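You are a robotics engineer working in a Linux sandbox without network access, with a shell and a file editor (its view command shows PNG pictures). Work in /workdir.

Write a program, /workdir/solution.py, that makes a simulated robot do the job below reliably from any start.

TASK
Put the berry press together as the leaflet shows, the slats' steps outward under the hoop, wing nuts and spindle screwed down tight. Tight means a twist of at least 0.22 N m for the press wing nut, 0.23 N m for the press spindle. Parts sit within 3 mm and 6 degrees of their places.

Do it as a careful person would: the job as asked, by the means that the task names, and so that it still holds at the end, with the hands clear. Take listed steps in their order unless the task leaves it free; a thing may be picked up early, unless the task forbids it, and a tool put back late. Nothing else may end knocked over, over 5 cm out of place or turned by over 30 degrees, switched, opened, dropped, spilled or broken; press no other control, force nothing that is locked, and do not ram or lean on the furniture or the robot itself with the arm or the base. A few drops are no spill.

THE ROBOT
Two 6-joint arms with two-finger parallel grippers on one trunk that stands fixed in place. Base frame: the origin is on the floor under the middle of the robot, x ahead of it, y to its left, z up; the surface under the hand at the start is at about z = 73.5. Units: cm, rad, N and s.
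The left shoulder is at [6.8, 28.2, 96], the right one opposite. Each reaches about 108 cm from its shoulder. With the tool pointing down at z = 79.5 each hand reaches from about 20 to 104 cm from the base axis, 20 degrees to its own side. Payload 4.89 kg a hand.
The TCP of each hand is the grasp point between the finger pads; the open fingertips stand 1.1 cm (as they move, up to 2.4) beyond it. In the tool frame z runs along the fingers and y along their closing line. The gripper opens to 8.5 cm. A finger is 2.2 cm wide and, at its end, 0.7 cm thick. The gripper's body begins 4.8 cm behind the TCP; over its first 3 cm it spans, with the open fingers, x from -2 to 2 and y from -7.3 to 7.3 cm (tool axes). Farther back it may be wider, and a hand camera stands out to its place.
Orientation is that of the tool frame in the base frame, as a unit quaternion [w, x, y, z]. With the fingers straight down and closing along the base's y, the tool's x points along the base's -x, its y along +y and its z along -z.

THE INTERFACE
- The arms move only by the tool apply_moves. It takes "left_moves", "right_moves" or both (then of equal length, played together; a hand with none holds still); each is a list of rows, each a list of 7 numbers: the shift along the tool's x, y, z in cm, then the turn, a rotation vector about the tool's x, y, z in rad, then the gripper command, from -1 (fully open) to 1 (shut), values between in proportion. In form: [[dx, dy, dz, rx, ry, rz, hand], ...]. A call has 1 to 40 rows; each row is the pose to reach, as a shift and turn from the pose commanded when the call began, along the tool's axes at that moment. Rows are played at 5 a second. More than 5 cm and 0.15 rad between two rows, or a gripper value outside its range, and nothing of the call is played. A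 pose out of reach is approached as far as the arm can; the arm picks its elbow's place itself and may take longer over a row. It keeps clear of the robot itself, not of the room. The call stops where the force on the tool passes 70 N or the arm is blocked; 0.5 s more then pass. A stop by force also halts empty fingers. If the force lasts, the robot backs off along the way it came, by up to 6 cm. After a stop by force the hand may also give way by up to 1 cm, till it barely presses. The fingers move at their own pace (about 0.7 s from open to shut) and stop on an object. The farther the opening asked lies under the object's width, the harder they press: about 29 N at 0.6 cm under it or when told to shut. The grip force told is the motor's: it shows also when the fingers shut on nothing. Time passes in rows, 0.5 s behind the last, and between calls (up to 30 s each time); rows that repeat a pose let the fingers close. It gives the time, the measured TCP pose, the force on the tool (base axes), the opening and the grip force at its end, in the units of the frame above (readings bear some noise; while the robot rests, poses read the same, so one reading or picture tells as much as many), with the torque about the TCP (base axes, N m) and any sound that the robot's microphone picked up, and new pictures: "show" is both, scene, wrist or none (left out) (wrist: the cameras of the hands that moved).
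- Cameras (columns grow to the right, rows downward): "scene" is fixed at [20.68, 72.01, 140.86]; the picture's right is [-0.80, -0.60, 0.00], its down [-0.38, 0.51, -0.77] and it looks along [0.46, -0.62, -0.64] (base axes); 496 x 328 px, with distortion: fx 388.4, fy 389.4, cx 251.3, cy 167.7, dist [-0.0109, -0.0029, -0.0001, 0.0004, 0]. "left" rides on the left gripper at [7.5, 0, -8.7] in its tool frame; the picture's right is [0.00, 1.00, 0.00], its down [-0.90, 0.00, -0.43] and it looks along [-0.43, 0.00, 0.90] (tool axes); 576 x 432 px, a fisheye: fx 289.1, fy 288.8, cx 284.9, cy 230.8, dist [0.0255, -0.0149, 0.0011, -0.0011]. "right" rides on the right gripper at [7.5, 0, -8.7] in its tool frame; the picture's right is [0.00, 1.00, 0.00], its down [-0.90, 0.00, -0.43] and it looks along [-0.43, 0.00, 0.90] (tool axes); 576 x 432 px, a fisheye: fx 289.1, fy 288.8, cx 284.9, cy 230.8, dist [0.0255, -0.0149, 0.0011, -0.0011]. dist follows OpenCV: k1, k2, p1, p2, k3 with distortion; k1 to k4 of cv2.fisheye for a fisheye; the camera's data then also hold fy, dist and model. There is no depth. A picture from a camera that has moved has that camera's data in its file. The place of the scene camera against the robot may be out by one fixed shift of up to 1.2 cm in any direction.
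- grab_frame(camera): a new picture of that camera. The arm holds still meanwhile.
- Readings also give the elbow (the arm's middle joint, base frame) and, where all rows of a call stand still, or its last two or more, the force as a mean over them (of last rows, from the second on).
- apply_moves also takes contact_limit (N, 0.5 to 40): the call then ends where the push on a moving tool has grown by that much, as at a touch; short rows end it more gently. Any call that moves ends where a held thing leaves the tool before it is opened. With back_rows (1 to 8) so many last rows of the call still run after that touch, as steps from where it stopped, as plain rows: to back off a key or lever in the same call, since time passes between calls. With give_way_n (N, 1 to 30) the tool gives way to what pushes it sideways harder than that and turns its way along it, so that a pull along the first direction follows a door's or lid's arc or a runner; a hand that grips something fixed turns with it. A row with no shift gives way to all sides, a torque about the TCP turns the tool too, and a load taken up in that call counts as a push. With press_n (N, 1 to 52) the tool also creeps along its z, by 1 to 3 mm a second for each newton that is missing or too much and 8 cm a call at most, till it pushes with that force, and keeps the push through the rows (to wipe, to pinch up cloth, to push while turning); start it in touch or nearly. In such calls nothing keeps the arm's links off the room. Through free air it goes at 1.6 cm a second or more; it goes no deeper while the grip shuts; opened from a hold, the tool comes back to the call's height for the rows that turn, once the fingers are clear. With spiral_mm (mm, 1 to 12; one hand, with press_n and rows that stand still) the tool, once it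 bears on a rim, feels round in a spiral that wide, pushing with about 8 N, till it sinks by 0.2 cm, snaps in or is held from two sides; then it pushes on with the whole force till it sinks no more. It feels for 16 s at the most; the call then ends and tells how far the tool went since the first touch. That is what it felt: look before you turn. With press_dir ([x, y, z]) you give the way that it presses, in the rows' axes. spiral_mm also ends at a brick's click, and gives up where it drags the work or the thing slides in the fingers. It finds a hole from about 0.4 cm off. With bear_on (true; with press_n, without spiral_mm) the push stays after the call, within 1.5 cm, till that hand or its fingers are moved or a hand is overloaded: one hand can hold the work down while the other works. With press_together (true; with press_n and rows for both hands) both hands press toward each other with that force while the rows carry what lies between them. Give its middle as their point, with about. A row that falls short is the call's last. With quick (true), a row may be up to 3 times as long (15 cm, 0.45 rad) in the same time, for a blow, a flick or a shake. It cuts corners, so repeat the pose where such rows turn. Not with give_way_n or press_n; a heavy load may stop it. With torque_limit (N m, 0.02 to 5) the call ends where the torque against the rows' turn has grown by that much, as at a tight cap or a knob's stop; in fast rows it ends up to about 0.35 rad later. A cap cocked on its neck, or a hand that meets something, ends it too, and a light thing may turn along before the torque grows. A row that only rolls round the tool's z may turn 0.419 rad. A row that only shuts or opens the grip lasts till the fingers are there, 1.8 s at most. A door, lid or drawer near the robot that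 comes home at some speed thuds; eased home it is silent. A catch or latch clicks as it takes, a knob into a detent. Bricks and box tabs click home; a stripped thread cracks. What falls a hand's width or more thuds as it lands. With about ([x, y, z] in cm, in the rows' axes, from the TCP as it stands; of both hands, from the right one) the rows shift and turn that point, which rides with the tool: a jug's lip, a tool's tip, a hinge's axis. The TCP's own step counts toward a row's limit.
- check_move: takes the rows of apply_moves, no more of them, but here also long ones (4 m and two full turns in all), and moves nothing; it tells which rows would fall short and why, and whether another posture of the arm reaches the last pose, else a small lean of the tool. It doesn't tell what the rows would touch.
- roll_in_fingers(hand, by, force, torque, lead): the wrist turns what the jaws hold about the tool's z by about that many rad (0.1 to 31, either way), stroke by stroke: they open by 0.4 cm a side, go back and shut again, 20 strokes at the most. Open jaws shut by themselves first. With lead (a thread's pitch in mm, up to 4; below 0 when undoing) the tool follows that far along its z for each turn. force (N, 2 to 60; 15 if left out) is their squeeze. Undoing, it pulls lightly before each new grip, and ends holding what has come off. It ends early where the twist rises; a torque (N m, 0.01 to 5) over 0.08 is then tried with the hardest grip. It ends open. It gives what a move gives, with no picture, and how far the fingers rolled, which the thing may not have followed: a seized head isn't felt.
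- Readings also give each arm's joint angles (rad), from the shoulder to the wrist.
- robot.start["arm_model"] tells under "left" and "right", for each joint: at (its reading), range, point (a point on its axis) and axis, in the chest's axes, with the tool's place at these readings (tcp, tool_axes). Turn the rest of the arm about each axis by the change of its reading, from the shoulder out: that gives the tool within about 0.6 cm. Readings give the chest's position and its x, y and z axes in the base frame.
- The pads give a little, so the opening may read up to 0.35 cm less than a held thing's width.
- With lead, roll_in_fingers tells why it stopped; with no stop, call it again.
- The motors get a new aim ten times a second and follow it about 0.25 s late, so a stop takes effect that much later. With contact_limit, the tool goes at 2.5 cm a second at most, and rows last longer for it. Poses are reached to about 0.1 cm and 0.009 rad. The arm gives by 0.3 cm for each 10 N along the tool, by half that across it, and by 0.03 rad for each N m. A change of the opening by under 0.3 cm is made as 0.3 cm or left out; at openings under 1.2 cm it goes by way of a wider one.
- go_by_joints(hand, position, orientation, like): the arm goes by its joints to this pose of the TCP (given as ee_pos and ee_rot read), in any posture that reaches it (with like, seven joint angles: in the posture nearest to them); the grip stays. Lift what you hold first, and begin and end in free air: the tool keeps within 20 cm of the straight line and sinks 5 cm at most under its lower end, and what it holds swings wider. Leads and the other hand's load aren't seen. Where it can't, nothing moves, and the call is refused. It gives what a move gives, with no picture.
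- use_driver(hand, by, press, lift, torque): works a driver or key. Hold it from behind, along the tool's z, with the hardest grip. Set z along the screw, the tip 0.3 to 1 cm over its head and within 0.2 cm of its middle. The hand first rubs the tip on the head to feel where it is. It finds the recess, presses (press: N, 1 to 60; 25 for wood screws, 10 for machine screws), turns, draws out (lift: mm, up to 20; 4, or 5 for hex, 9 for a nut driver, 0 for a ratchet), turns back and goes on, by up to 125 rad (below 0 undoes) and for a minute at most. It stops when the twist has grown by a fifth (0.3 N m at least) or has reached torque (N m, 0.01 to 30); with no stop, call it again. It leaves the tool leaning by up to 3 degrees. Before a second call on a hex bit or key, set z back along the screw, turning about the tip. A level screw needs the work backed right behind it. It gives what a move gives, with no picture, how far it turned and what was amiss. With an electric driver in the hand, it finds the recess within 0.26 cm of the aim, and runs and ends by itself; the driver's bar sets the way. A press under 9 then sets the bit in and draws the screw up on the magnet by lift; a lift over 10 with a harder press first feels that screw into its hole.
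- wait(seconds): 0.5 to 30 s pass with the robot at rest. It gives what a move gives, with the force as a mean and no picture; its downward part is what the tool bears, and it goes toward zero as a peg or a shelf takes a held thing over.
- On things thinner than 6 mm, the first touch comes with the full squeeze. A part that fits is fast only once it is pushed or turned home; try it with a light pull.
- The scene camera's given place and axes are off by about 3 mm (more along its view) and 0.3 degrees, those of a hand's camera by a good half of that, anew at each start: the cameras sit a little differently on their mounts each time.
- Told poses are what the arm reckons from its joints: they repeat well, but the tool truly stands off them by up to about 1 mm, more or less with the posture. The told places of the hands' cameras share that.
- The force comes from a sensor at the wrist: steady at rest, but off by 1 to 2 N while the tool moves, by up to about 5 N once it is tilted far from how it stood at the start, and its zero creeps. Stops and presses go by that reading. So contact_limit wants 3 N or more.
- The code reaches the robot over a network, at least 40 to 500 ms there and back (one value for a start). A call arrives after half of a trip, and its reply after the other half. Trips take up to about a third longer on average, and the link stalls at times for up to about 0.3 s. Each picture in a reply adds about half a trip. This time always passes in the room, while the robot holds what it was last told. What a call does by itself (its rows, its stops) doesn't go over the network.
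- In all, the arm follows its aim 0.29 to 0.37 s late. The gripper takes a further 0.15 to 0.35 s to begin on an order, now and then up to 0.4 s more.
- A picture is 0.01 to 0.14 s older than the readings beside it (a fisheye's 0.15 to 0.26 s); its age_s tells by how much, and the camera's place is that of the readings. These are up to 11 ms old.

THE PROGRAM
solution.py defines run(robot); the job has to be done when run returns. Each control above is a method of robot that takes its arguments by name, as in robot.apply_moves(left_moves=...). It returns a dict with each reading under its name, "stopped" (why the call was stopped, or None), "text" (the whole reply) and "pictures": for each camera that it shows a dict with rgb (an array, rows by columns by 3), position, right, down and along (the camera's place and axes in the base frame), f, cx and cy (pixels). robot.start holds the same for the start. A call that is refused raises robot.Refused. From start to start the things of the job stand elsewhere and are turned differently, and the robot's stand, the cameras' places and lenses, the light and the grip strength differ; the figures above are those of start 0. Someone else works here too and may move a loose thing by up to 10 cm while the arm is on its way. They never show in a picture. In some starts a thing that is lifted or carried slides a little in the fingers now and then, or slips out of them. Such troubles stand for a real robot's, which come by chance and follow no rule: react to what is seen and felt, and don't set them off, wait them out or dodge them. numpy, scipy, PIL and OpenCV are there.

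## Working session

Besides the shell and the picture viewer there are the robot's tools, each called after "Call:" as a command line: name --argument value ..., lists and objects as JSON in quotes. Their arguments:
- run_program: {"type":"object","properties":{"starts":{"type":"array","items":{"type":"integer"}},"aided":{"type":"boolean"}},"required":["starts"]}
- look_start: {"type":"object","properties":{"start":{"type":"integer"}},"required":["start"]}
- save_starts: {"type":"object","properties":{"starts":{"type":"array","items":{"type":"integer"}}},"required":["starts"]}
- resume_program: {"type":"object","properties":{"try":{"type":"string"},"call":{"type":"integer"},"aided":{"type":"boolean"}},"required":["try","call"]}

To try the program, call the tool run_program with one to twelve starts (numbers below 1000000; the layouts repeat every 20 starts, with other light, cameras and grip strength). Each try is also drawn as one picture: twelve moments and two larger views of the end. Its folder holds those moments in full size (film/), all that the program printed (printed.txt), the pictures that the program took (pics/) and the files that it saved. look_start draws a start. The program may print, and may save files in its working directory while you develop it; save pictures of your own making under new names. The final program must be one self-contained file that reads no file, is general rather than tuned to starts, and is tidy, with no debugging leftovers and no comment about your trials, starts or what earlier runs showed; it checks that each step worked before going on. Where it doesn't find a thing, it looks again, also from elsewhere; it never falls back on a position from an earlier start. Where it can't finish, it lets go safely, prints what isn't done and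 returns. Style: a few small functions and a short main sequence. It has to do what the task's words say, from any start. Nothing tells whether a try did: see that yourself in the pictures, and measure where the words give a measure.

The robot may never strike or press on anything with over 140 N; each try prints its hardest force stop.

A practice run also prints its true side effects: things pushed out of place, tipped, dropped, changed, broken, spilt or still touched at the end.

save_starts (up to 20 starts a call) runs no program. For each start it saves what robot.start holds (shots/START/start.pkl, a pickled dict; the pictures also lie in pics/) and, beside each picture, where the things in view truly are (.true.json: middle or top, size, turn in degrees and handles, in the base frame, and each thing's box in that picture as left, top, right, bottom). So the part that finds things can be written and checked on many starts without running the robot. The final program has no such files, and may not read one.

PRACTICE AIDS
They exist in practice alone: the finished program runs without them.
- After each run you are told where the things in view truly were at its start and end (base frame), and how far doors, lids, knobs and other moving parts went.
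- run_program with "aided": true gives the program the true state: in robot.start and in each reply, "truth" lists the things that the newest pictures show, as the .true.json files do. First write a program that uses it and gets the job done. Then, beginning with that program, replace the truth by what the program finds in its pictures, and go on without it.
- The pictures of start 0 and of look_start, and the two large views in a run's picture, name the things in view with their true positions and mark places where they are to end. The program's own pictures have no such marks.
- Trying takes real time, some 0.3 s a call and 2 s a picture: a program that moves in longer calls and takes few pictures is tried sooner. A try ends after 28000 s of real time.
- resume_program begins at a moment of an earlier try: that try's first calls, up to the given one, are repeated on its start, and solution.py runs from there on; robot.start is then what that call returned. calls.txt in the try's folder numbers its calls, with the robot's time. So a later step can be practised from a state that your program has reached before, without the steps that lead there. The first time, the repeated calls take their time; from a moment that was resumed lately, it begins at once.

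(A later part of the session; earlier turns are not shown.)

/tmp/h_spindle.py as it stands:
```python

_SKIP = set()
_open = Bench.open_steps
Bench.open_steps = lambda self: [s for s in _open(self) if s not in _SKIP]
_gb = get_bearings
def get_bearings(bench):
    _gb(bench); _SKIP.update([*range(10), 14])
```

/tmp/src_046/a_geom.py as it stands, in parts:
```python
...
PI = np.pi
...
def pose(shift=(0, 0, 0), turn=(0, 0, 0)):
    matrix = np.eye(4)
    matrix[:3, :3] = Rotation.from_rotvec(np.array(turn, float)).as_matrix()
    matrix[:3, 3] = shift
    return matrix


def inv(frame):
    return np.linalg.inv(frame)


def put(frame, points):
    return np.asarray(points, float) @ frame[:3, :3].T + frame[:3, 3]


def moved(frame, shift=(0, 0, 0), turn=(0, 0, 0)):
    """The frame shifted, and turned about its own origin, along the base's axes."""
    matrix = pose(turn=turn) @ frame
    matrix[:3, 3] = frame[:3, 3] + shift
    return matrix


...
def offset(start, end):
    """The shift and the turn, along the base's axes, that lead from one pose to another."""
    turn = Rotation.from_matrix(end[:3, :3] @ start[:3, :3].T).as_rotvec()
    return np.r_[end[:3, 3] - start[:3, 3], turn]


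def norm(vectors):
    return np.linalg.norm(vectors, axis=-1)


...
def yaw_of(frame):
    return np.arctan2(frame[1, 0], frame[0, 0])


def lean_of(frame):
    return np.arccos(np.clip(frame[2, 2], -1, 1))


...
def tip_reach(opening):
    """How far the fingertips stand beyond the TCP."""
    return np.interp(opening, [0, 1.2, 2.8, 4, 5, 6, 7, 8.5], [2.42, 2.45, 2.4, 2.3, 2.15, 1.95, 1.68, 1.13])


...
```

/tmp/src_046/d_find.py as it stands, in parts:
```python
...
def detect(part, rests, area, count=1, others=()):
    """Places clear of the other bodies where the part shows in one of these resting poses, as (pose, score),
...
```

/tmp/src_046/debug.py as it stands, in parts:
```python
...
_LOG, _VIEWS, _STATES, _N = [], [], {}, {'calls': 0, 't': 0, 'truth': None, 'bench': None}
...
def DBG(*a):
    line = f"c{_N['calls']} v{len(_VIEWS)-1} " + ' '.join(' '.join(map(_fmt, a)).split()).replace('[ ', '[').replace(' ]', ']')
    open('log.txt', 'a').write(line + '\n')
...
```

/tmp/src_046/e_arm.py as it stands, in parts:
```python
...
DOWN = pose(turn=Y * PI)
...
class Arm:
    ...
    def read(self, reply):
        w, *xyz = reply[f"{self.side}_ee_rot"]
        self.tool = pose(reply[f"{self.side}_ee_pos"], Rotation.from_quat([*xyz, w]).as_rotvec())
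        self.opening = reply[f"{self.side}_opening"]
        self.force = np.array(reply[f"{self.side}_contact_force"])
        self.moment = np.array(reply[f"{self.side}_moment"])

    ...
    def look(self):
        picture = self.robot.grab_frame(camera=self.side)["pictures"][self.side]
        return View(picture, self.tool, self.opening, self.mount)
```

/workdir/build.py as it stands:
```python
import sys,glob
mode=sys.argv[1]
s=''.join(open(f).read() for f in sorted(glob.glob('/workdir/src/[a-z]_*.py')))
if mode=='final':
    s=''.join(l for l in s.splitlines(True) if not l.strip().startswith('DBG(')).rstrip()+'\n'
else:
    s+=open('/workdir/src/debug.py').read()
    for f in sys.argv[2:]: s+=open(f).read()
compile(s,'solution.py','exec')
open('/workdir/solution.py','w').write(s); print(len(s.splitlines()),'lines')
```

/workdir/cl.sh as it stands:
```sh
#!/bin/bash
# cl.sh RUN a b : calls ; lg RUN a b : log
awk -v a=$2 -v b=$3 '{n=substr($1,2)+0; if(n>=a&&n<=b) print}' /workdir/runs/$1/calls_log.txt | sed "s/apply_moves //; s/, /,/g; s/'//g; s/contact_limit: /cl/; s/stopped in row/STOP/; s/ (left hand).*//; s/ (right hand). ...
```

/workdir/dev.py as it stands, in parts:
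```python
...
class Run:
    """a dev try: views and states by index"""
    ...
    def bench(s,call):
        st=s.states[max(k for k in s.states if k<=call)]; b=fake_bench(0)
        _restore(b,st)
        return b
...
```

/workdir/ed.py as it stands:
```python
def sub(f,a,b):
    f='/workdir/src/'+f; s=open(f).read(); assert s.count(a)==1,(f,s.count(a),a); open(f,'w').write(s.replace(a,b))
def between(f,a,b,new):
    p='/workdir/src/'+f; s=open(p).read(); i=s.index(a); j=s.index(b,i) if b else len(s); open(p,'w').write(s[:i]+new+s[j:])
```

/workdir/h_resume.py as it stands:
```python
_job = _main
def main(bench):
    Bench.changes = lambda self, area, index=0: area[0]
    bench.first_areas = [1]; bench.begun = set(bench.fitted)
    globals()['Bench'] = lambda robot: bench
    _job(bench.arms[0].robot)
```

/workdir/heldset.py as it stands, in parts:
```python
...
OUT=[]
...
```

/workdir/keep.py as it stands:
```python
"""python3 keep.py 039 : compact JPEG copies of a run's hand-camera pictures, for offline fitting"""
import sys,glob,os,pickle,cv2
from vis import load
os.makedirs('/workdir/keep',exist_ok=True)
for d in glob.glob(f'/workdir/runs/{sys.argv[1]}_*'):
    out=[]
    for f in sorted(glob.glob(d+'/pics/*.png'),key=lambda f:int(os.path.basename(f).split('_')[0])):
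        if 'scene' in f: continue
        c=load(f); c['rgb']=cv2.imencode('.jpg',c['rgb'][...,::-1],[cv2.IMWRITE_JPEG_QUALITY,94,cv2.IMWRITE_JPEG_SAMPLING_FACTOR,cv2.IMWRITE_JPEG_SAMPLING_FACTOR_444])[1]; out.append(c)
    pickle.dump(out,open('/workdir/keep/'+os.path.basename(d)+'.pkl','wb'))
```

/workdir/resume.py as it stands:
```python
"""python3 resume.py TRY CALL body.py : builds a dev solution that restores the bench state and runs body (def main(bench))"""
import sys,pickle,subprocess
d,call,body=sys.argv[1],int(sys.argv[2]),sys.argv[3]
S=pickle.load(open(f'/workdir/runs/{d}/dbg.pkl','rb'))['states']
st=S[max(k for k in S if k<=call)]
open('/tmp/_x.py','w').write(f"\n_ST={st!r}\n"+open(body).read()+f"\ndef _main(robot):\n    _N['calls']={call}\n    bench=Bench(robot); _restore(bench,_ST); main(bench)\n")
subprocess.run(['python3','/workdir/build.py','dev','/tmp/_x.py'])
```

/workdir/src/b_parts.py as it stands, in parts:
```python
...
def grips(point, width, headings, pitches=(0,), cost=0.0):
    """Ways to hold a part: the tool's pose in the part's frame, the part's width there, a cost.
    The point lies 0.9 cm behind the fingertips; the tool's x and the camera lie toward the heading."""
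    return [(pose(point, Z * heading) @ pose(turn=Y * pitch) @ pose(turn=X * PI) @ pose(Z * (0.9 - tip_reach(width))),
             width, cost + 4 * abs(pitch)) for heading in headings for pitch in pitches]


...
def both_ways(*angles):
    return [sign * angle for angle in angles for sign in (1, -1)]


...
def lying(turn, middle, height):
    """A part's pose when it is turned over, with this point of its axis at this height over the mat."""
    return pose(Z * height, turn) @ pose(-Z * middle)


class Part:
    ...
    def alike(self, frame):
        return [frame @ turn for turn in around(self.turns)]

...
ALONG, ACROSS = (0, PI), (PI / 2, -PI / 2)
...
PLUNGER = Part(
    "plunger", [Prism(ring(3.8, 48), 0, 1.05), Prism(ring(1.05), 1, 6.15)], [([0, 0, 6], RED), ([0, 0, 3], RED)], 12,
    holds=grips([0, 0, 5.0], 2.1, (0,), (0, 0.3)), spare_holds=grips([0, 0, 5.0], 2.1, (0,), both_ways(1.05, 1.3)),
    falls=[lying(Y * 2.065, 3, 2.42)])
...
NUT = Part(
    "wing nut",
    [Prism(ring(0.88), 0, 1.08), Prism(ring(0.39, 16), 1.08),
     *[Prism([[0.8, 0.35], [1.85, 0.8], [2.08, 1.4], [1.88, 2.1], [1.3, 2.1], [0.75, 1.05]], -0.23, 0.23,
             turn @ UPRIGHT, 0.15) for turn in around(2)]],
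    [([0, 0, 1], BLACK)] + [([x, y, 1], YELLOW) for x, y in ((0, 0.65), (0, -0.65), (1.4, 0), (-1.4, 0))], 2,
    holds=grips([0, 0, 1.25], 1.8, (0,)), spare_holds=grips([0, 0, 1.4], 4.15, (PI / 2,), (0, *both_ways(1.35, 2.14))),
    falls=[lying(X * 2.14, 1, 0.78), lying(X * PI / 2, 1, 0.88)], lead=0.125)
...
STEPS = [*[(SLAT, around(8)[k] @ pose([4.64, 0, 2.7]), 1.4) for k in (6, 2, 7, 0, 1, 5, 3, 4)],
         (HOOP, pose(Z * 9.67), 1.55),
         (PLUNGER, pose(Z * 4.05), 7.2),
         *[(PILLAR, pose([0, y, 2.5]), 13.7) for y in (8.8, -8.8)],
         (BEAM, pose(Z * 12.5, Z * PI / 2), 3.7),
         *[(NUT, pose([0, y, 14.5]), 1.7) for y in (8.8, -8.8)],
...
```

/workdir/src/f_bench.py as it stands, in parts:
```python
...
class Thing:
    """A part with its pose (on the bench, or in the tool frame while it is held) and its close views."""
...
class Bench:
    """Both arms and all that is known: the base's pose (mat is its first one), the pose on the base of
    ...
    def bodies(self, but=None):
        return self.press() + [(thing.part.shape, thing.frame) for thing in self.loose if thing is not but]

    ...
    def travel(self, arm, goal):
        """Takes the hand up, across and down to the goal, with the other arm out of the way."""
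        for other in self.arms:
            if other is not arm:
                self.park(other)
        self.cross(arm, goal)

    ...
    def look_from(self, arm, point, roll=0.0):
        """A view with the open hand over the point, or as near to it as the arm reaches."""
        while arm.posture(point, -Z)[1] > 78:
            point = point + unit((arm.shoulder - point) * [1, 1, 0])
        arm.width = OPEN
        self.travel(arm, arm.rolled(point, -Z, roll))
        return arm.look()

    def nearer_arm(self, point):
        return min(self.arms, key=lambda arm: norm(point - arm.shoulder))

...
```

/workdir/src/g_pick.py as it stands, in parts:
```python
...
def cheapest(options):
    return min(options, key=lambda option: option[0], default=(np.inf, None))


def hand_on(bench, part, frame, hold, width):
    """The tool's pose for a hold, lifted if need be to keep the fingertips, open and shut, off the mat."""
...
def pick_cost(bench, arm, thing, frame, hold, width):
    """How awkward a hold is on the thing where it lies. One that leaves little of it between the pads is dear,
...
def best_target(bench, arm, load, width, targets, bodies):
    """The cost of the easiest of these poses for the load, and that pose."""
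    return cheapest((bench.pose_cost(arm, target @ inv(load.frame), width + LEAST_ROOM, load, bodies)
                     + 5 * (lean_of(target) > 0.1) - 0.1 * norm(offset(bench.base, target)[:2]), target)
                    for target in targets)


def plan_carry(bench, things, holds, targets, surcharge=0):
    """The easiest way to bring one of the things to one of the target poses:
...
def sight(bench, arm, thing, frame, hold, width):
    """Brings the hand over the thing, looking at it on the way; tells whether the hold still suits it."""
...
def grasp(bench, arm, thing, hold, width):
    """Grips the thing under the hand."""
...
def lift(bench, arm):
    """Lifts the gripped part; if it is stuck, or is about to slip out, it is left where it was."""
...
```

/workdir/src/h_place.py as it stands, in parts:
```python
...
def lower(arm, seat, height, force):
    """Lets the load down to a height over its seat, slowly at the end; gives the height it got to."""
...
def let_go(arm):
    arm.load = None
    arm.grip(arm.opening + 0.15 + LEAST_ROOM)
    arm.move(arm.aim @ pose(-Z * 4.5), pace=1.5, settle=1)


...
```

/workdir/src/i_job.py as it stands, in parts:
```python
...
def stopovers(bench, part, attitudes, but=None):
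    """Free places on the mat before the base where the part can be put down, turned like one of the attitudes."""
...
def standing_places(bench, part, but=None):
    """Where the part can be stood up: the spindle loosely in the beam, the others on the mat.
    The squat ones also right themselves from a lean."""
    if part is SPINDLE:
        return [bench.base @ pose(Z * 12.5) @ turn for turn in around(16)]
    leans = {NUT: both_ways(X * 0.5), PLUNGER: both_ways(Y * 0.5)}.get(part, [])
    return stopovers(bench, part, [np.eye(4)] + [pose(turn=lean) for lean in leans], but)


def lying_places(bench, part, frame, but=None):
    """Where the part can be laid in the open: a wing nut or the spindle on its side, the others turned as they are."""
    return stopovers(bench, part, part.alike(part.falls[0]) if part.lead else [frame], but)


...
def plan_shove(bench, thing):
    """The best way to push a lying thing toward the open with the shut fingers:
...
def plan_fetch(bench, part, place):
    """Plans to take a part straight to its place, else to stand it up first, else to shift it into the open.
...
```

```bash
cd /workdir && grep -l "set down wing" runs/*/log.txt; grep -h -B4 -A5 "set down wing" runs/0[0-3]*/log.txt runs/04[0-6]*/log.txt | grep -v TEXT | cut -c1-170 | head -30
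cat > /tmp/t.py <<'E'
exec(open('dev.py').read())
R=Run('runs/047_start31')
b=R.bench(582); a=b.arms[0]; a.load=None
f=lying_places(b,NUT,None)[2]; t=Thing(NUT,f)
for hold,width,c in NUT.spare_holds:
    tool=hand_on(b,NUT,f,hold,width)
    x,y,z=put(inv(tool)@f,NUT.shape.points).T
    sel=abs(y)>width/2-0.05
    print(round(lean_of(tool@DOWN),2),width,c,np.minimum(1.1-abs(x),tip_reach(width)-z)[sel].max(initial=0).round(2),offset(f@hold,tool)[:3], round(pick_cost(b,a,t,f,hold,width),1), round(best_target(b,a,Thing(NUT,inv(hold)),width,standing_places(b,NUT),b.bodies())[0],1))
print(put(inv(b.mat)@f,NUT.shape.points[abs(NUT.shape.points[:,0])>2.02])[:,2].round(2))
E
python3 - < /tmp/t.py
```

```text
runs/046_start28/log.txt
runs/047_start31/log.txt
c315 v99 PLAN wing nut 7.65 False right [-0. 0. 2.78]r[90. 0. 180.] 4.15
c320 v101 sight wing nut right [72.16 -34.55 74.29]r[78.3 0. -0.] [0.03 -0.05 0.]d[0. 0. -0.1] 0.71
c323 v101 gripped [0.05 -0.1 0.06]d[-0.2 -0.1 -0.] 4.16 [-0.6 -0.2 0.3]
c325 v102 held wing nut [0.02 -0.01 0.02]d[0. -0. -0.] 0.56 4.16
c325 v102 set down wing nut 0.01 [62.53 9.48 74.29]r[135. 0. 0.]
c328 v102 lowered [0.03 0.02 0.02]d[-0.3 -0.2 -0.2] [-0.6 0.6 1.1] [-0.07 -0.15 -0.01]
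c330 v102 PLAN wing nut 1.67 True left [0. 0. 2.78]r[0. 0. 180.] 1.80
c335 v104 sight wing nut left [62.51 9.48 74.29]r[135. 0. 0.] [-0.02 0. 0.]d[-0. -0. 0.2] 0.75
c338 v104 gripped [-0.12 -0.05 0.06]d[-0.2 0.2 -0.1] 1.79 [0.7 0.7 0.6]
c340 v105 held wing nut [-0.13 0.01 0.03]d[0. -0.5 0.1] 0.77 1.79
2.14 4.15 0.0 1.03 [0.    0.    0.192] inf -1.9
0.79 4.15 5.4 0.41 [0.    0.    0.994] inf inf
2.79 4.15 5.4 1.08 [0. 0. 0.] inf 5.3
0.0 4.15 8.56 0.66 [0.    0.    0.479] 0.3 inf
2.0 4.15 8.56 0.89 [0.    0.    0.334] inf inf
0.0 1.8 2 0.53 [0. 0. 0.] 0.7 inf
0.0 1.8 2 0.53 [0. 0. 0.] 0.7 inf
0.57 1.8 2 0.0 [ 0.727 -0.     1.135] 115.4 7.7
0.57 1.8 2 0.0 [ 0.727 -0.     1.135] 43.9 6.5
[0.42 0.81 0.34 0.73 0.7  0.57 0.44 0.81 0.42 0.73 0.34 0.44 0.57 0.7 ]
```

```bash
cd /workdir && cat > /tmp/e.py <<'E'
exec(open('/workdir/ed.py').read())
sub('b_parts.py','(0, *both_ways(1.35, 2.14))','(0, -1.5, *both_ways(2.14))')
sub('i_job.py','{NUT: both_ways(X * 0.5), PLUNGER','{NUT: both_ways(X * 0.58), PLUNGER')
E
python3 /tmp/e.py
cat > feas.py <<'E'
# offline: can every fall be recovered? follows the planner's chain of grips with ideal sensing
exec(open('heldset.py').read())
R=Run('runs/046_start31')
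def chain(part,step,frame):
    b=R.bench(533); b.fitted={k:STEPS[k][1] for k in range(step)}; b.loose=[Thing(part,frame)]; out=[]
    for a in b.arms: a.load=None
    for n in range(5):
        try: (arm,thing,f,hold,width),direct=plan_fetch(b,part,STEPS[step][1])
        except Trouble as e: return ' '.join(out)+' X'+f"{[o for o in OUT if o[0]=='PLAN'][-1][2]:.0f}"+('s' if 'pushed' in str(e) else '')
        out.append(f"{[o for o in OUT if o[0]=='PLAN'][-1][2]:.0f}")
        if direct: return ' '.join(out)+' ok'
        load=Thing(part,inv(hand_on(b,part,f,hold,width))@f); b.loose=[]
        cost,target=best_target(b,arm,load,width,standing_places(b,part),b.bodies())
        if cost>30:
            other,flat=best_target(b,arm,load,width,lying_places(b,part,f),b.bodies())
            cost,target=cheapest([(cost,target),(other+30,flat)])
        if cost==np.inf: return ' '.join(out)+' NOROOM'
        out[-1]+='L' if lean_of(target)>0.7 else 'S'
        b.loose=[Thing(part,target if lean_of(target)>0.7 else pose(target[:3,3],Z*yaw_of(target)))]
    return ' '.join(out)+' LOOP'
def shove(b,things): return cheapest(plan_shove(b,t) for t in things if lean_of(t.frame)>1)[0]<np.inf
def job(a):
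    name,step,k,x,y=a; part=globals()[name]; b=R.bench(533)
    return f"{name} fall{k} at {x},{y}: "+' | '.join(chain(part,step,b.mat@pose([x,y,0],Z*(yaw+.2))@part.falls[k]) for yaw in np.arange(6)*PI/3)
E
cat > /tmp/t.py <<'E'
exec(open('feas.py').read())
with Pool(2) as p:
    for r in p.imap(job,[(n,s,k,x,y) for n,s in (('NUT',14),) for k in range(len(globals()[n].falls)) for x,y in ((-14,-18),(-14,0),(3,-22))]): print(r,flush=True)
E
time python3 - < /tmp/t.py
```

```text
NUT fall0 at -14,-18: 26L 26L 26L 26L 26L LOOP | 26L 26L 26L 26L 26L LOOP | 26L 26L 26L 26L 26L LOOP | 26L 26L 26L 26L 26L LOOP | 26L 26L 26L 26L 26L LOOP | 26L 26L 26L 26L 26L LOOP
NUT fall0 at -14,0:  X49s |  X93s | 26L 26L 26L 26L 26L LOOP | 32S 1 ok | 26S 1 ok | 26L 26L 26L 26L 26L LOOP
NUT fall0 at 3,-22: 26L 26L 26L 26L 26L LOOP | 26L 26L 26L 26L 26L LOOP | 26L 25S 1 ok | 26L 25S 1 ok | 26L 26L 26L 26L 26L LOOP | 26L 26L 26L 26L 26L LOOP
NUT fall1 at -14,-18: 20S 1 ok | 20S 1 ok | 19S 1 ok | 19S 1 ok | 19S 1 ok | 19S 1 ok
NUT fall1 at -14,0: 40L 25S 1 ok | 33L 26L 26L 26L 26L LOOP | 20S 1 ok |  X68s | 20S 1 ok | 20S 1 ok
NUT fall1 at 3,-22: 20S 1 ok | 20S 1 ok | 20S 1 ok | 33L 26L 26L 26L 26L LOOP | 19S 1 ok | 19S 1 ok
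real	2m40.951s
user	5m7.561s
sys	0m0.151s
```

```bash
cd /workdir && cat > /tmp/e.py <<'E'
exec(open('/workdir/ed.py').read())
sub('b_parts.py',' spare_holds=grips([0, 0, 1.4], 4.15, (PI / 2,), (0, -1.5, *both_ways(2.14))),','''
    spare_holds=grips([0, 0, 1.4], 4.15, (PI / 2,), (0, *both_ways(2.14))) + grips([0, 0, 1.4], 4.15, (PI / 2,), (-1.5,), -7),''')
E
python3 /tmp/e.py
cat > /tmp/t.py <<'E'
exec(open('feas.py').read())
with Pool(2) as p:
    for r in p.imap(job,[(n,s,k,x,y) for n,s,ks in (('NUT',14,(0,)),('PLUNGER',9,(0,)),('PILLAR',11,(0,)),('SLAT',7,(0,1)),('SPINDLE',15,(0,1))) for k in ks for x,y in ((-14,-18),(3,-22))]): print(r,flush=True)
E
time timeout 570 python3 - < /tmp/t.py
```

```text
NUT fall0 at -14,-18: 19S 1 ok | 20S 1 ok | 26L 26L 26L 26L 26L LOOP | 19S 1 ok | 19S 1 ok | 19S 1 ok
NUT fall0 at 3,-22: 19S 1 ok | 21S 1 ok | 20S 1 ok | 26L 18S 1 ok | 19S 1 ok | 19S 1 ok
PLUNGER fall0 at -14,-18: 20S -0 ok | 24S -0 ok | 20S -0 ok | 19S -0 ok | 19S -0 ok | 19S -0 ok
PLUNGER fall0 at 3,-22:  Xinfs | 20S -0 ok | 20S -0 ok | 20S -0 ok | 20S -0 ok | 20S -0 ok
PILLAR fall0 at -14,-18: 7 ok | 6 ok | 6 ok | 7 ok | 6 ok | 6 ok
PILLAR fall0 at 3,-22: 7 ok | 6 ok | 6 ok | 7 ok | 6 ok | 6 ok
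SLAT fall0 at -14,-18: 13S -0 ok | 13S -0 ok | 13S -0 ok | 13S -0 ok | 14S -0 ok | 13S -0 ok
SLAT fall0 at 3,-22: 13S -0 ok | 13S -0 ok | 13S -0 ok | 29L 17S -0 ok | 14S -0 ok | 14S -0 ok
SLAT fall1 at -14,-18: 12S -0 ok | 12S -0 ok | 15S -0 ok | 13S -0 ok | 13S -0 ok | 13S -0 ok
SLAT fall1 at 3,-22: 12S -0 ok | 15S -0 ok | 15S -0 ok | 29L 17S -0 ok | 13S -0 ok | 13S -0 ok
SPINDLE fall0 at -14,-18: 16S -0 ok | 16S -0 ok | 18S -0 ok | 16S -0 ok | 17S -0 ok | 16S -0 ok
SPINDLE fall0 at 3,-22: 16S -0 ok | 18S -0 ok | 17S -0 ok | 20S -0 ok | 17S -0 ok | 17S -0 ok
SPINDLE fall1 at -14,-18: 15S -0 ok | 15S -0 ok | 15S -0 ok | 15S -0 ok | 15S -0 ok | 15S -0 ok
SPINDLE fall1 at 3,-22: 15S -0 ok | 15S -0 ok | 15S -0 ok | 17S -0 ok | 15S -0 ok | 15S -0 ok
real	2m7.484s
user	3m57.939s
sys	0m0.189s
```

```bash
cd /workdir && cat > /tmp/e.py <<'E'
exec(open('/workdir/ed.py').read())
between('i_job.py','def lying_places','def set_down','''def lying_places(bench, part, frame, but=None):
    """Where the part can be laid in the open, with its head away from the press: a wing nut or the spindle
    on its side, the others turned as they are."""
    attitudes = part.alike(part.falls[0]) if part.lead else [frame]
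    return [place for place in stopovers(bench, part, attitudes, but) if place[0, 2] < 0.15]


''')
E
python3 /tmp/e.py; grep -n -A3 "^def set_down\|^def lying_pl" src/i_job.py | cut -c1-100
cat > /tmp/t.py <<'E'
exec(open('feas.py').read())
with Pool(2) as p:
    for r in p.imap(job,[(n,s,k,x,y) for n,s,ks in (('NUT',14,(0,)),) for k in ks for x,y in ((-14,-18),(-14,0),(-12,14),(6,-16))]): print(r,flush=True)
E
time timeout 570 python3 - < /tmp/t.py
```

```text
23:def lying_places(bench, part, frame, but=None):
24-    """Where the part can be laid in the open, with its head away from the press: a wing nut or t
25-    on its side, the others turned as they are."""
26-    attitudes = part.alike(part.falls[0]) if part.lead else [frame]
--
30:def set_down(bench, arm, lying_cost=30):
31-    """Puts the held part down, standing unless that is so much more awkward than lying."""
32-    load, part, bodies = arm.load, arm.load.part, bench.bodies()
33-    cost, target = best_target(bench, arm, load, arm.opening, standing_places(bench, part), bodie
NUT fall0 at -14,-18: 19S 1 ok | 20S 1 ok | 26L 18S 1 ok | 19S 1 ok | 19S 1 ok | 19S 1 ok
NUT fall0 at -14,0:  X42s |  X93s | 26L 18S 1 ok | 25S 1 ok | 19S 1 ok | 19S 1 ok
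NUT fall0 at -12,14: 26L 18S 1 ok | 26L 18S 1 ok | 21S 1 ok | 19S 1 ok | 19S 1 ok | 19S 1 ok
NUT fall0 at 6,-16: 20S 1 ok | 26L 18S 1 ok | 27L 18S 1 ok | 26L 18S 1 ok | 26L 18S 1 ok | 19S 1 ok
real	0m46.311s
user	1m17.936s
sys	0m0.131s
```

```bash
cd /workdir && python3 resume.py 046_start31 539 h_resume.py
```

```text
1538 lines
```

Call:
resume_program --try "046_start31" --call 539 --aided true

```text
start 31: the program ran to its end; ended at 2739 s after 317 calls; force stops 0; side effects: none; picture: runs/048_start31/film.png
truly, at the start (base frame, cm): berry press base middle [71.4, -3.5, 82.5], turned -90.0 degrees; basket slat middle [72.5, 36.0, 78.6], turned 180.0 degrees; basket slat middle [72.5, 29.2, 78.6], turned 180.0 degrees; basket slat middle [72.5, 22.4, 78.6], turned 180.0 degrees; basket slat middle [72.5, 15.6, 78.6], turned 180.0 degrees; basket slat middle [80.0, 36.0, 78.6], turned 180.0 degrees; basket slat middle [80.0, 29.2, 78.6], turned 180.0 degrees; basket slat middle [80.0, 22.4, 78.6], turned 180.0 degrees; basket slat middle [80.0, 15.6, 78.6], turned 180.0 degrees; basket hoop middle [60.0, 25.5, 75.9], turned 0.0 degrees; pressing plunger middle [78.0, -26.0, 77.5], turned -90.0 degrees; press pillar middle [79.5, -35.5, 79.4], turned -90.0 degrees; press pillar middle [79.5, -42.5, 79.4], turned -90.0 degrees; press beam middle [56.4, -28.8, 76.5], turned 59.0 degrees; press wing nut middle [75.2, -39.2, 75.4], turned 80.0 degrees; press wing nut middle [70.3, -31.8, 75.4], turned 171.0 degrees
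truly, at the end (base frame, cm): berry press base middle [71.4, -3.5, 82.5], turned -90.0 degrees; basket slat middle [72.5, 1.1, 81.3], turned 90.0 degrees; basket slat middle [77.2, -3.6, 81.2], turned 1.0 degrees; basket slat middle [69.2, -6.8, 81.2], turned -137.0 degrees; basket slat middle [67.8, -3.6, 81.2], turned -180.0 degrees; basket slat middle [72.5, -8.2, 81.2], turned -91.0 degrees; basket slat middle [75.8, -6.9, 81.2], turned -46.0 degrees; basket slat middle [75.7, -0.3, 81.2], turned 46.0 degrees; basket slat middle [69.2, -0.3, 81.2], turned 136.0 degrees; basket hoop middle [72.5, -3.7, 84.6], turned 91.0 degrees; pressing plunger middle [72.4, -3.6, 81.5], turned -54.0 degrees; press pillar middle [72.5, -12.4, 82.0], turned -94.0 degrees; press pillar middle [72.5, 5.2, 82.0], turned -80.0 degrees; press beam middle [72.5, -3.6, 88.4], turned 90.0 degrees; press wing nut middle [72.5, 5.3, 90.0], turned 170.0 degrees; press wing nut middle [57.6, -16.3, 75.3], turned 166.0 degrees
Trouble: the fingers missed the wing nut
Trouble: the fingers missed the wing nut
Trouble: the fingers missed the wing nut
Trouble: the wing nut had to be pushed into the open
Trouble: the wing nut had to be pushed into the open
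Trouble: the wing nut had to be pushed into the open
Trouble: the wing nut had to be pushed into the open
Trouble: the wing nut had to be pushed into the open
Not fitted: wing nut, spindle.
```

```bash
cd /workdir; python3 keep.py 048; grep -v "TEXT\|survey\|strays\| base \|placed" runs/048_start31/log.txt | cut -c1-190 | head -40; cat > nutpos.py <<'E'
import pickle,sys
V=pickle.load(open(f'runs/{sys.argv[1]}/dbg.pkl','rb'))['views'];p=None
for i,v in enumerate(V):
    s=[(t['centre'],t['yaw'],t['tilt']) for t in v['truth'] or [] if 'nut' in t['name'] and t['centre'][2]<88]
    if s and s!=p: print(v['call'],i,s); p=s
E
python3 nutpos.py 048_start31; ./cl.sh 048_start31 594 602 | cut -c1-150
```

```text
c567 v8 at wing nut [4.32 20.97 1.26]r[-174.4 2.5 121.] 0.60
c567 v8 PLAN wing nut 26.01 False left [0. 1.41 -0.14]r[0. 0. 57.4] 1.80
c576 v11 sight wing nut left [76.92 17.38 75.59]r[-174.1 2.1 121.1] [0.04 -0.01 0.01]d[-0.2 0.3 0.3] 0.59
c579 v11 gripped [0.01 -0.14 0.72]d[-0.2 -0.2 -0.2] 1.29 [-1.1 -2.3 14.5]
c579 v11 TROUBLE the fingers missed the wing nut
c610 v20 at wing nut [4.28 21.32 1.3]r[-172.6 1.9 121.5] 0.60
c610 v20 PLAN wing nut 27.09 False left [-0. 1.41 -0.14]r[180. 0. -57.4] 1.80
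c619 v23 sight wing nut left [76.84 17.74 75.6]r[-172.7 0.4 121.9] [0.02 -0.01 -0.02]d[-0.6 1.5 -0.2] 0.60
c622 v23 gripped [-0.03 0.01 -0.04]d[-0. 0.2 -0.1] 1.99 [0.4 -0.2 0.5]
c624 v24 held wing nut [0.14 -0.04 -0.09]d[0.4 0.2 -1.8] 0.58 1.99
c624 v24 set down wing nut 33.04 [56.04 7.33 75.65]r[-0. 0. 122.6]
c626 v24 lowered [-0.05 0.09 0.07]d[0.1 0.5 -0.5] [0.4 0.6 0.9] [-0.12 0.03 0.07]
c628 v24 PLAN wing nut 18.92 False right [-0. -1.37 1.5]r[90. -85.9 180.] 4.15
c637 v27 sight wing nut right [56.16 7.33 75.75]r[178.2 -0.3 -122.8] [0.17 -0.09 0.03]d[0.1 -0.1 -1.4] 0.54
c640 v27 gripped [0.04 -0.06 0.07]d[-0.4 -0.1 0.8] 0.00 [-0.3 -0.6 -0.1]
c640 v27 TROUBLE the fingers missed the wing nut
c668 v36 at wing nut [-15.99 12.58 1.27]r[-87.4 1.3 121.9] 0.67
c668 v36 PLAN wing nut 25.85 False right [0. 1.41 -0.14]r[0. 0. 57.4] 1.80
c675 v39 sight wing nut right [56.59 8.99 75.65]r[-86.3 -0.3 122.2] [0.04 0.01 0.05]d[-1.6 -0.4 1.1] 0.59
c678 v39 gripped [-0.05 -0.08 0.01]d[-0. -0.1 0.5] 1.99 [-0.9 -0.6 0.2]
c680 v40 held wing nut [-0.03 0.02 0.01]d[-1.4 -1.2 -1.3] 0.61 1.99
c680 v40 set down wing nut 33.04 [56.03 -14.44 75.65]r[180. 0. 122.6]
c683 v40 lowered [0.06 0. -0.]d[-0.4 -0.1 0.5] [0.4 -0.7 1.3] [0.09 0.03 -0.02]
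c685 v40 PLAN wing nut 19.29 False left [-0. -1.37 1.5]r[90. -85.9 180.] 4.15
c693 v43 sight wing nut left [56.08 -14.37 75.66]r[0.5 2. -122.5] [-0.01 0.06 0.01]d[0.5 2.1 -0.] 0.53
c696 v43 gripped [0.11 -0. 0.03]d[-0.1 -0.4 0.] 0.00 [1.1 0.1 0.]
c696 v43 TROUBLE the fingers missed the wing nut
c723 v52 at wing nut [-15.16 -12.37 0.76]r[-114.4 -17.2 89.4] 0.58
c723 v52 PLAN wing nut 48.58 False right [0. 1.7 0.8]r[0. 0. 90.] 1.80
c723 v52 SHOVE -1.83 [53.64 -14.22 77.01]r[-159.6 0. -180.] [4.09 -1.88 0.]
c726 v52 TROUBLE the wing nut had to be pushed into the open
c751 v61 at wing nut [-12.38 -12.74 0.88]r[-98. -14.3 90.1] 0.59
c751 v61 PLAN wing nut 34.23 False left [-0. -1.37 1.5]r[90. -85.9 180.] 4.15
c759 v64 sight wing nut left [60.12 -16.24 75.13]r[83.1 17.9 -92.7] [-0.01 0.04 -0.08]d[-4. -2. 1.9] 0.61
c759 v64 PLAN wing nut 45.92 False left [-0. 1.7 0.8]r[-180. 0. -90.] 1.80
c759 v64 SHOVE -3.54 [59.5 -12.12 77.]r[128.9 0. 180.] [-0.48 -4.47 0.]
c762 v64 TROUBLE the wing nut had to be pushed into the open
c788 v73 at wing nut [-12.82 -15.17 0.83]r[-84.2 -16.3 90.] 0.63
c788 v73 PLAN wing nut 49.68 False right [-0. -1.37 1.5]r[90. -85.9 180.] 4.15
c788 v73 SHOVE -2.43 [59.07 -22.86 77.07]r[140.8 0. -180.] [-0.45 4.48 0.]
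544 0 [([76.9, 18.3, 75.2], -174.0, 123)]
586 12 [([76.8, 18.6, 75.2], -172.0, 123)]
624 24 [([76.7, 18.8, 78.7], -172.0, 123)]
633 25 [([56.1, 6.5, 75.2], -1.0, 123)]
645 28 [([55.7, 8.9, 75.2], -87.0, 123)]
680 40 [([55.6, 8.9, 78.6], -84.0, 122)]
689 41 [([56.1, -13.5, 75.2], -179.0, 123)]
702 44 [([56.4, -15.5, 75.3], -114.0, 90)]
730 53 [([59.0, -16.1, 75.3], -97.0, 90)]
768 65 [([58.6, -18.8, 75.3], -83.0, 90)]
799 74 [([58.1, -16.0, 75.3], -121.0, 90)]
830 83 [([58.1, -12.8, 75.3], -139.0, 90)]
c594 t1783.0 left n3 {} p[63.23,16.29,99.32] q-0.007 f[-0.1,1.5,0.2] m[-0.22,-0.01,0.04] o8.51 g0.0 
c596 t1789.0 left n24 {} p[70.66,24.39,99.32] q2.595 f[-0.1,0.4,-0.2] m[-0.08,-0.02,0.0] o8.51 g0.2 
c598 t1794.8 left n23 {} p[78.69,33.35,99.3] q-0.003 f[0.2,0.7,0.0] m[-0.11,0.0,0.05] o8.51 g0.1 
c599 t1796.3 left n3 {} p[78.69,33.35,99.3] q-0.003 f[0.2,0.4,-0.2] m[-0.07,0.0,0.05] o8.51 g0.1 
c601 t1800.9 left n17 {} p[41.13,58.98,106.02] q-0.806 f[1.1,0.4,-0.1] m[-0.07,0.16,0.02] o8.51 g0.0 
c602 t1802.3 left n3 {} p[41.14,58.98,106.03] q-0.806 f[0.7,0.4,-0.3] m[-0.06,0.11,0.02] o8.51 g0.1 
```

```bash
cd /workdir && cat h_spindle.py; cat > h_nut.py <<'E'

def _truth(bench, p):
    T = [t for t in _N['truth'] or [] if 'nut' in t['name']]
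    t = min(T, key=lambda t: norm(np.array(t['centre']) - p)) if T else None
    return t and (t['centre'], t['yaw'], t['tilt'])

ROLLED = [lying(X * PI / 2, 1, 0.86) @ pose(turn=Z * r) for r in (0.3, -0.3)]
def _find(bench, p):
    arm = bench.nearer_arm(p); p = np.r_[p[:2], bench.mat[2, 3]]
    views = [bench.look_from(arm, p + Z * 18, r) for r in (-1.2, 1.2)]
    found = detect(NUT, [np.eye(4), NUT.falls[0], *ROLLED], (views, p, (7, 7)), 1, bench.bodies())
    DBG('FOUND', *(found[0] if found else ()), _truth(bench, p))
    t = Thing(NUT, found[0][0]); t.views += views; bench.loose.append(t); return t

def _main(robot):
    bench = Bench(robot); get_bearings(bench)
    thing = [t for t in bench.loose if t.part is NUT][0]
    seed = int(abs(bench.base[0, 3]) * 1000)
    variants = [('A', 1.62, 1.07, 0), ('B', 1.62, 1.07, 0.2), ('C', 1.62, 1.3, 0.35), ('D', 2.14, 1.4, 0)]
    plain = hand_on
    for k in range(9):
        lean, deeper = lean_of(thing.frame), 0
        stand = stopovers(bench, NUT, [pose(turn=l) for l in both_ways(X * 0.65)], thing)
        if lean < 0.5:
            name, holds = 'topple', grips([0, 0, 1.4], 4.15, (PI / 2,), both_ways(0.45))
            targets = stopovers(bench, NUT, [pose(turn=l) for l in both_ways(X * 1.3)], thing)
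        elif lean < 1.85:
            name, deeper = 'E%d' % (k % 2), 0.2 * (k % 2)
            holds = [(inv(f) @ t, w, c) for f in ROLLED for t, w, c in grips([0, -0.4, 0.9], 4.1, ACROSS)]
            targets = [t @ pose(turn=Z * r) for t in stand for r in (0.3, -0.3)]
        else:
            name, pitch, z, deeper = variants[seed % 4]; seed += 1
            holds = grips([0, 0, z], 4.15, (PI / 2,), (-pitch,))
            targets = stand if name != 'D' else stopovers(bench, NUT, [pose(turn=l) for l in both_ways(X * PI / 2)], thing)
        if name in ('topple', 'D'): targets = [t for t in targets if t[0, 2] < 0.15 and abs(put(inv(bench.mat), t[:3, 3])[1]) > 5]
        plan = plan_carry(bench, [thing], holds, targets)
        if plan[0] > 60:
            name, deeper, targets = 'shift', 0, lying_places(bench, NUT, None, thing)
            plan = plan_carry(bench, [thing], NUT.spare_holds, targets)
        DBG('TRY', name, plan[0])
        _, arm, thing, frame, hold, width = plan
        p = thing.frame[:3, 3]
        try:
            sight(bench, arm, thing, frame, hold, width)
            globals()['hand_on'] = lambda *a: moved(plain(*a), -Z * deeper)
            grasp(bench, arm, thing, hold, width)
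            arm.look()
            lift(bench, arm)
            cost, target = best_target(bench, arm, arm.load, arm.opening, targets, bench.bodies())
            DBG('HELD', name, cost)
            if cost == np.inf: target = best_target(bench, arm, Thing(NUT, inv(hold)), arm.opening, targets, bench.bodies())[1]
            seat = target @ inv(arm.load.frame); p = target[:3, 3]
            bench.travel(arm, moved(seat, Z * 2))
            any(lower(arm, seat, -1, force) < 0.3 for force in (3, 4))
        except Trouble as e:
            DBG('FAIL', name, e)
        globals()['hand_on'] = plain
        let_go(arm)
        if thing in bench.loose: bench.loose.remove(thing)
        thing = _find(bench, p)
E
python3 build.py dev h_nut.py
```

```text
_SKIP = set()
_open = Bench.open_steps
Bench.open_steps = lambda self: [s for s in _open(self) if s not in _SKIP]
_survey = Bench.survey
def _survey2(self, areas):
    first = STEPS[self.open_steps()[0]][0]; vain = self.vain_searches
    _SKIP.clear(); _survey(self, areas); _SKIP.update([*range(10), 14])
    self.vain_searches = 0 if any(t.part is first for t in self.loose) else vain + 1
Bench.survey = _survey2
1586 lines
```

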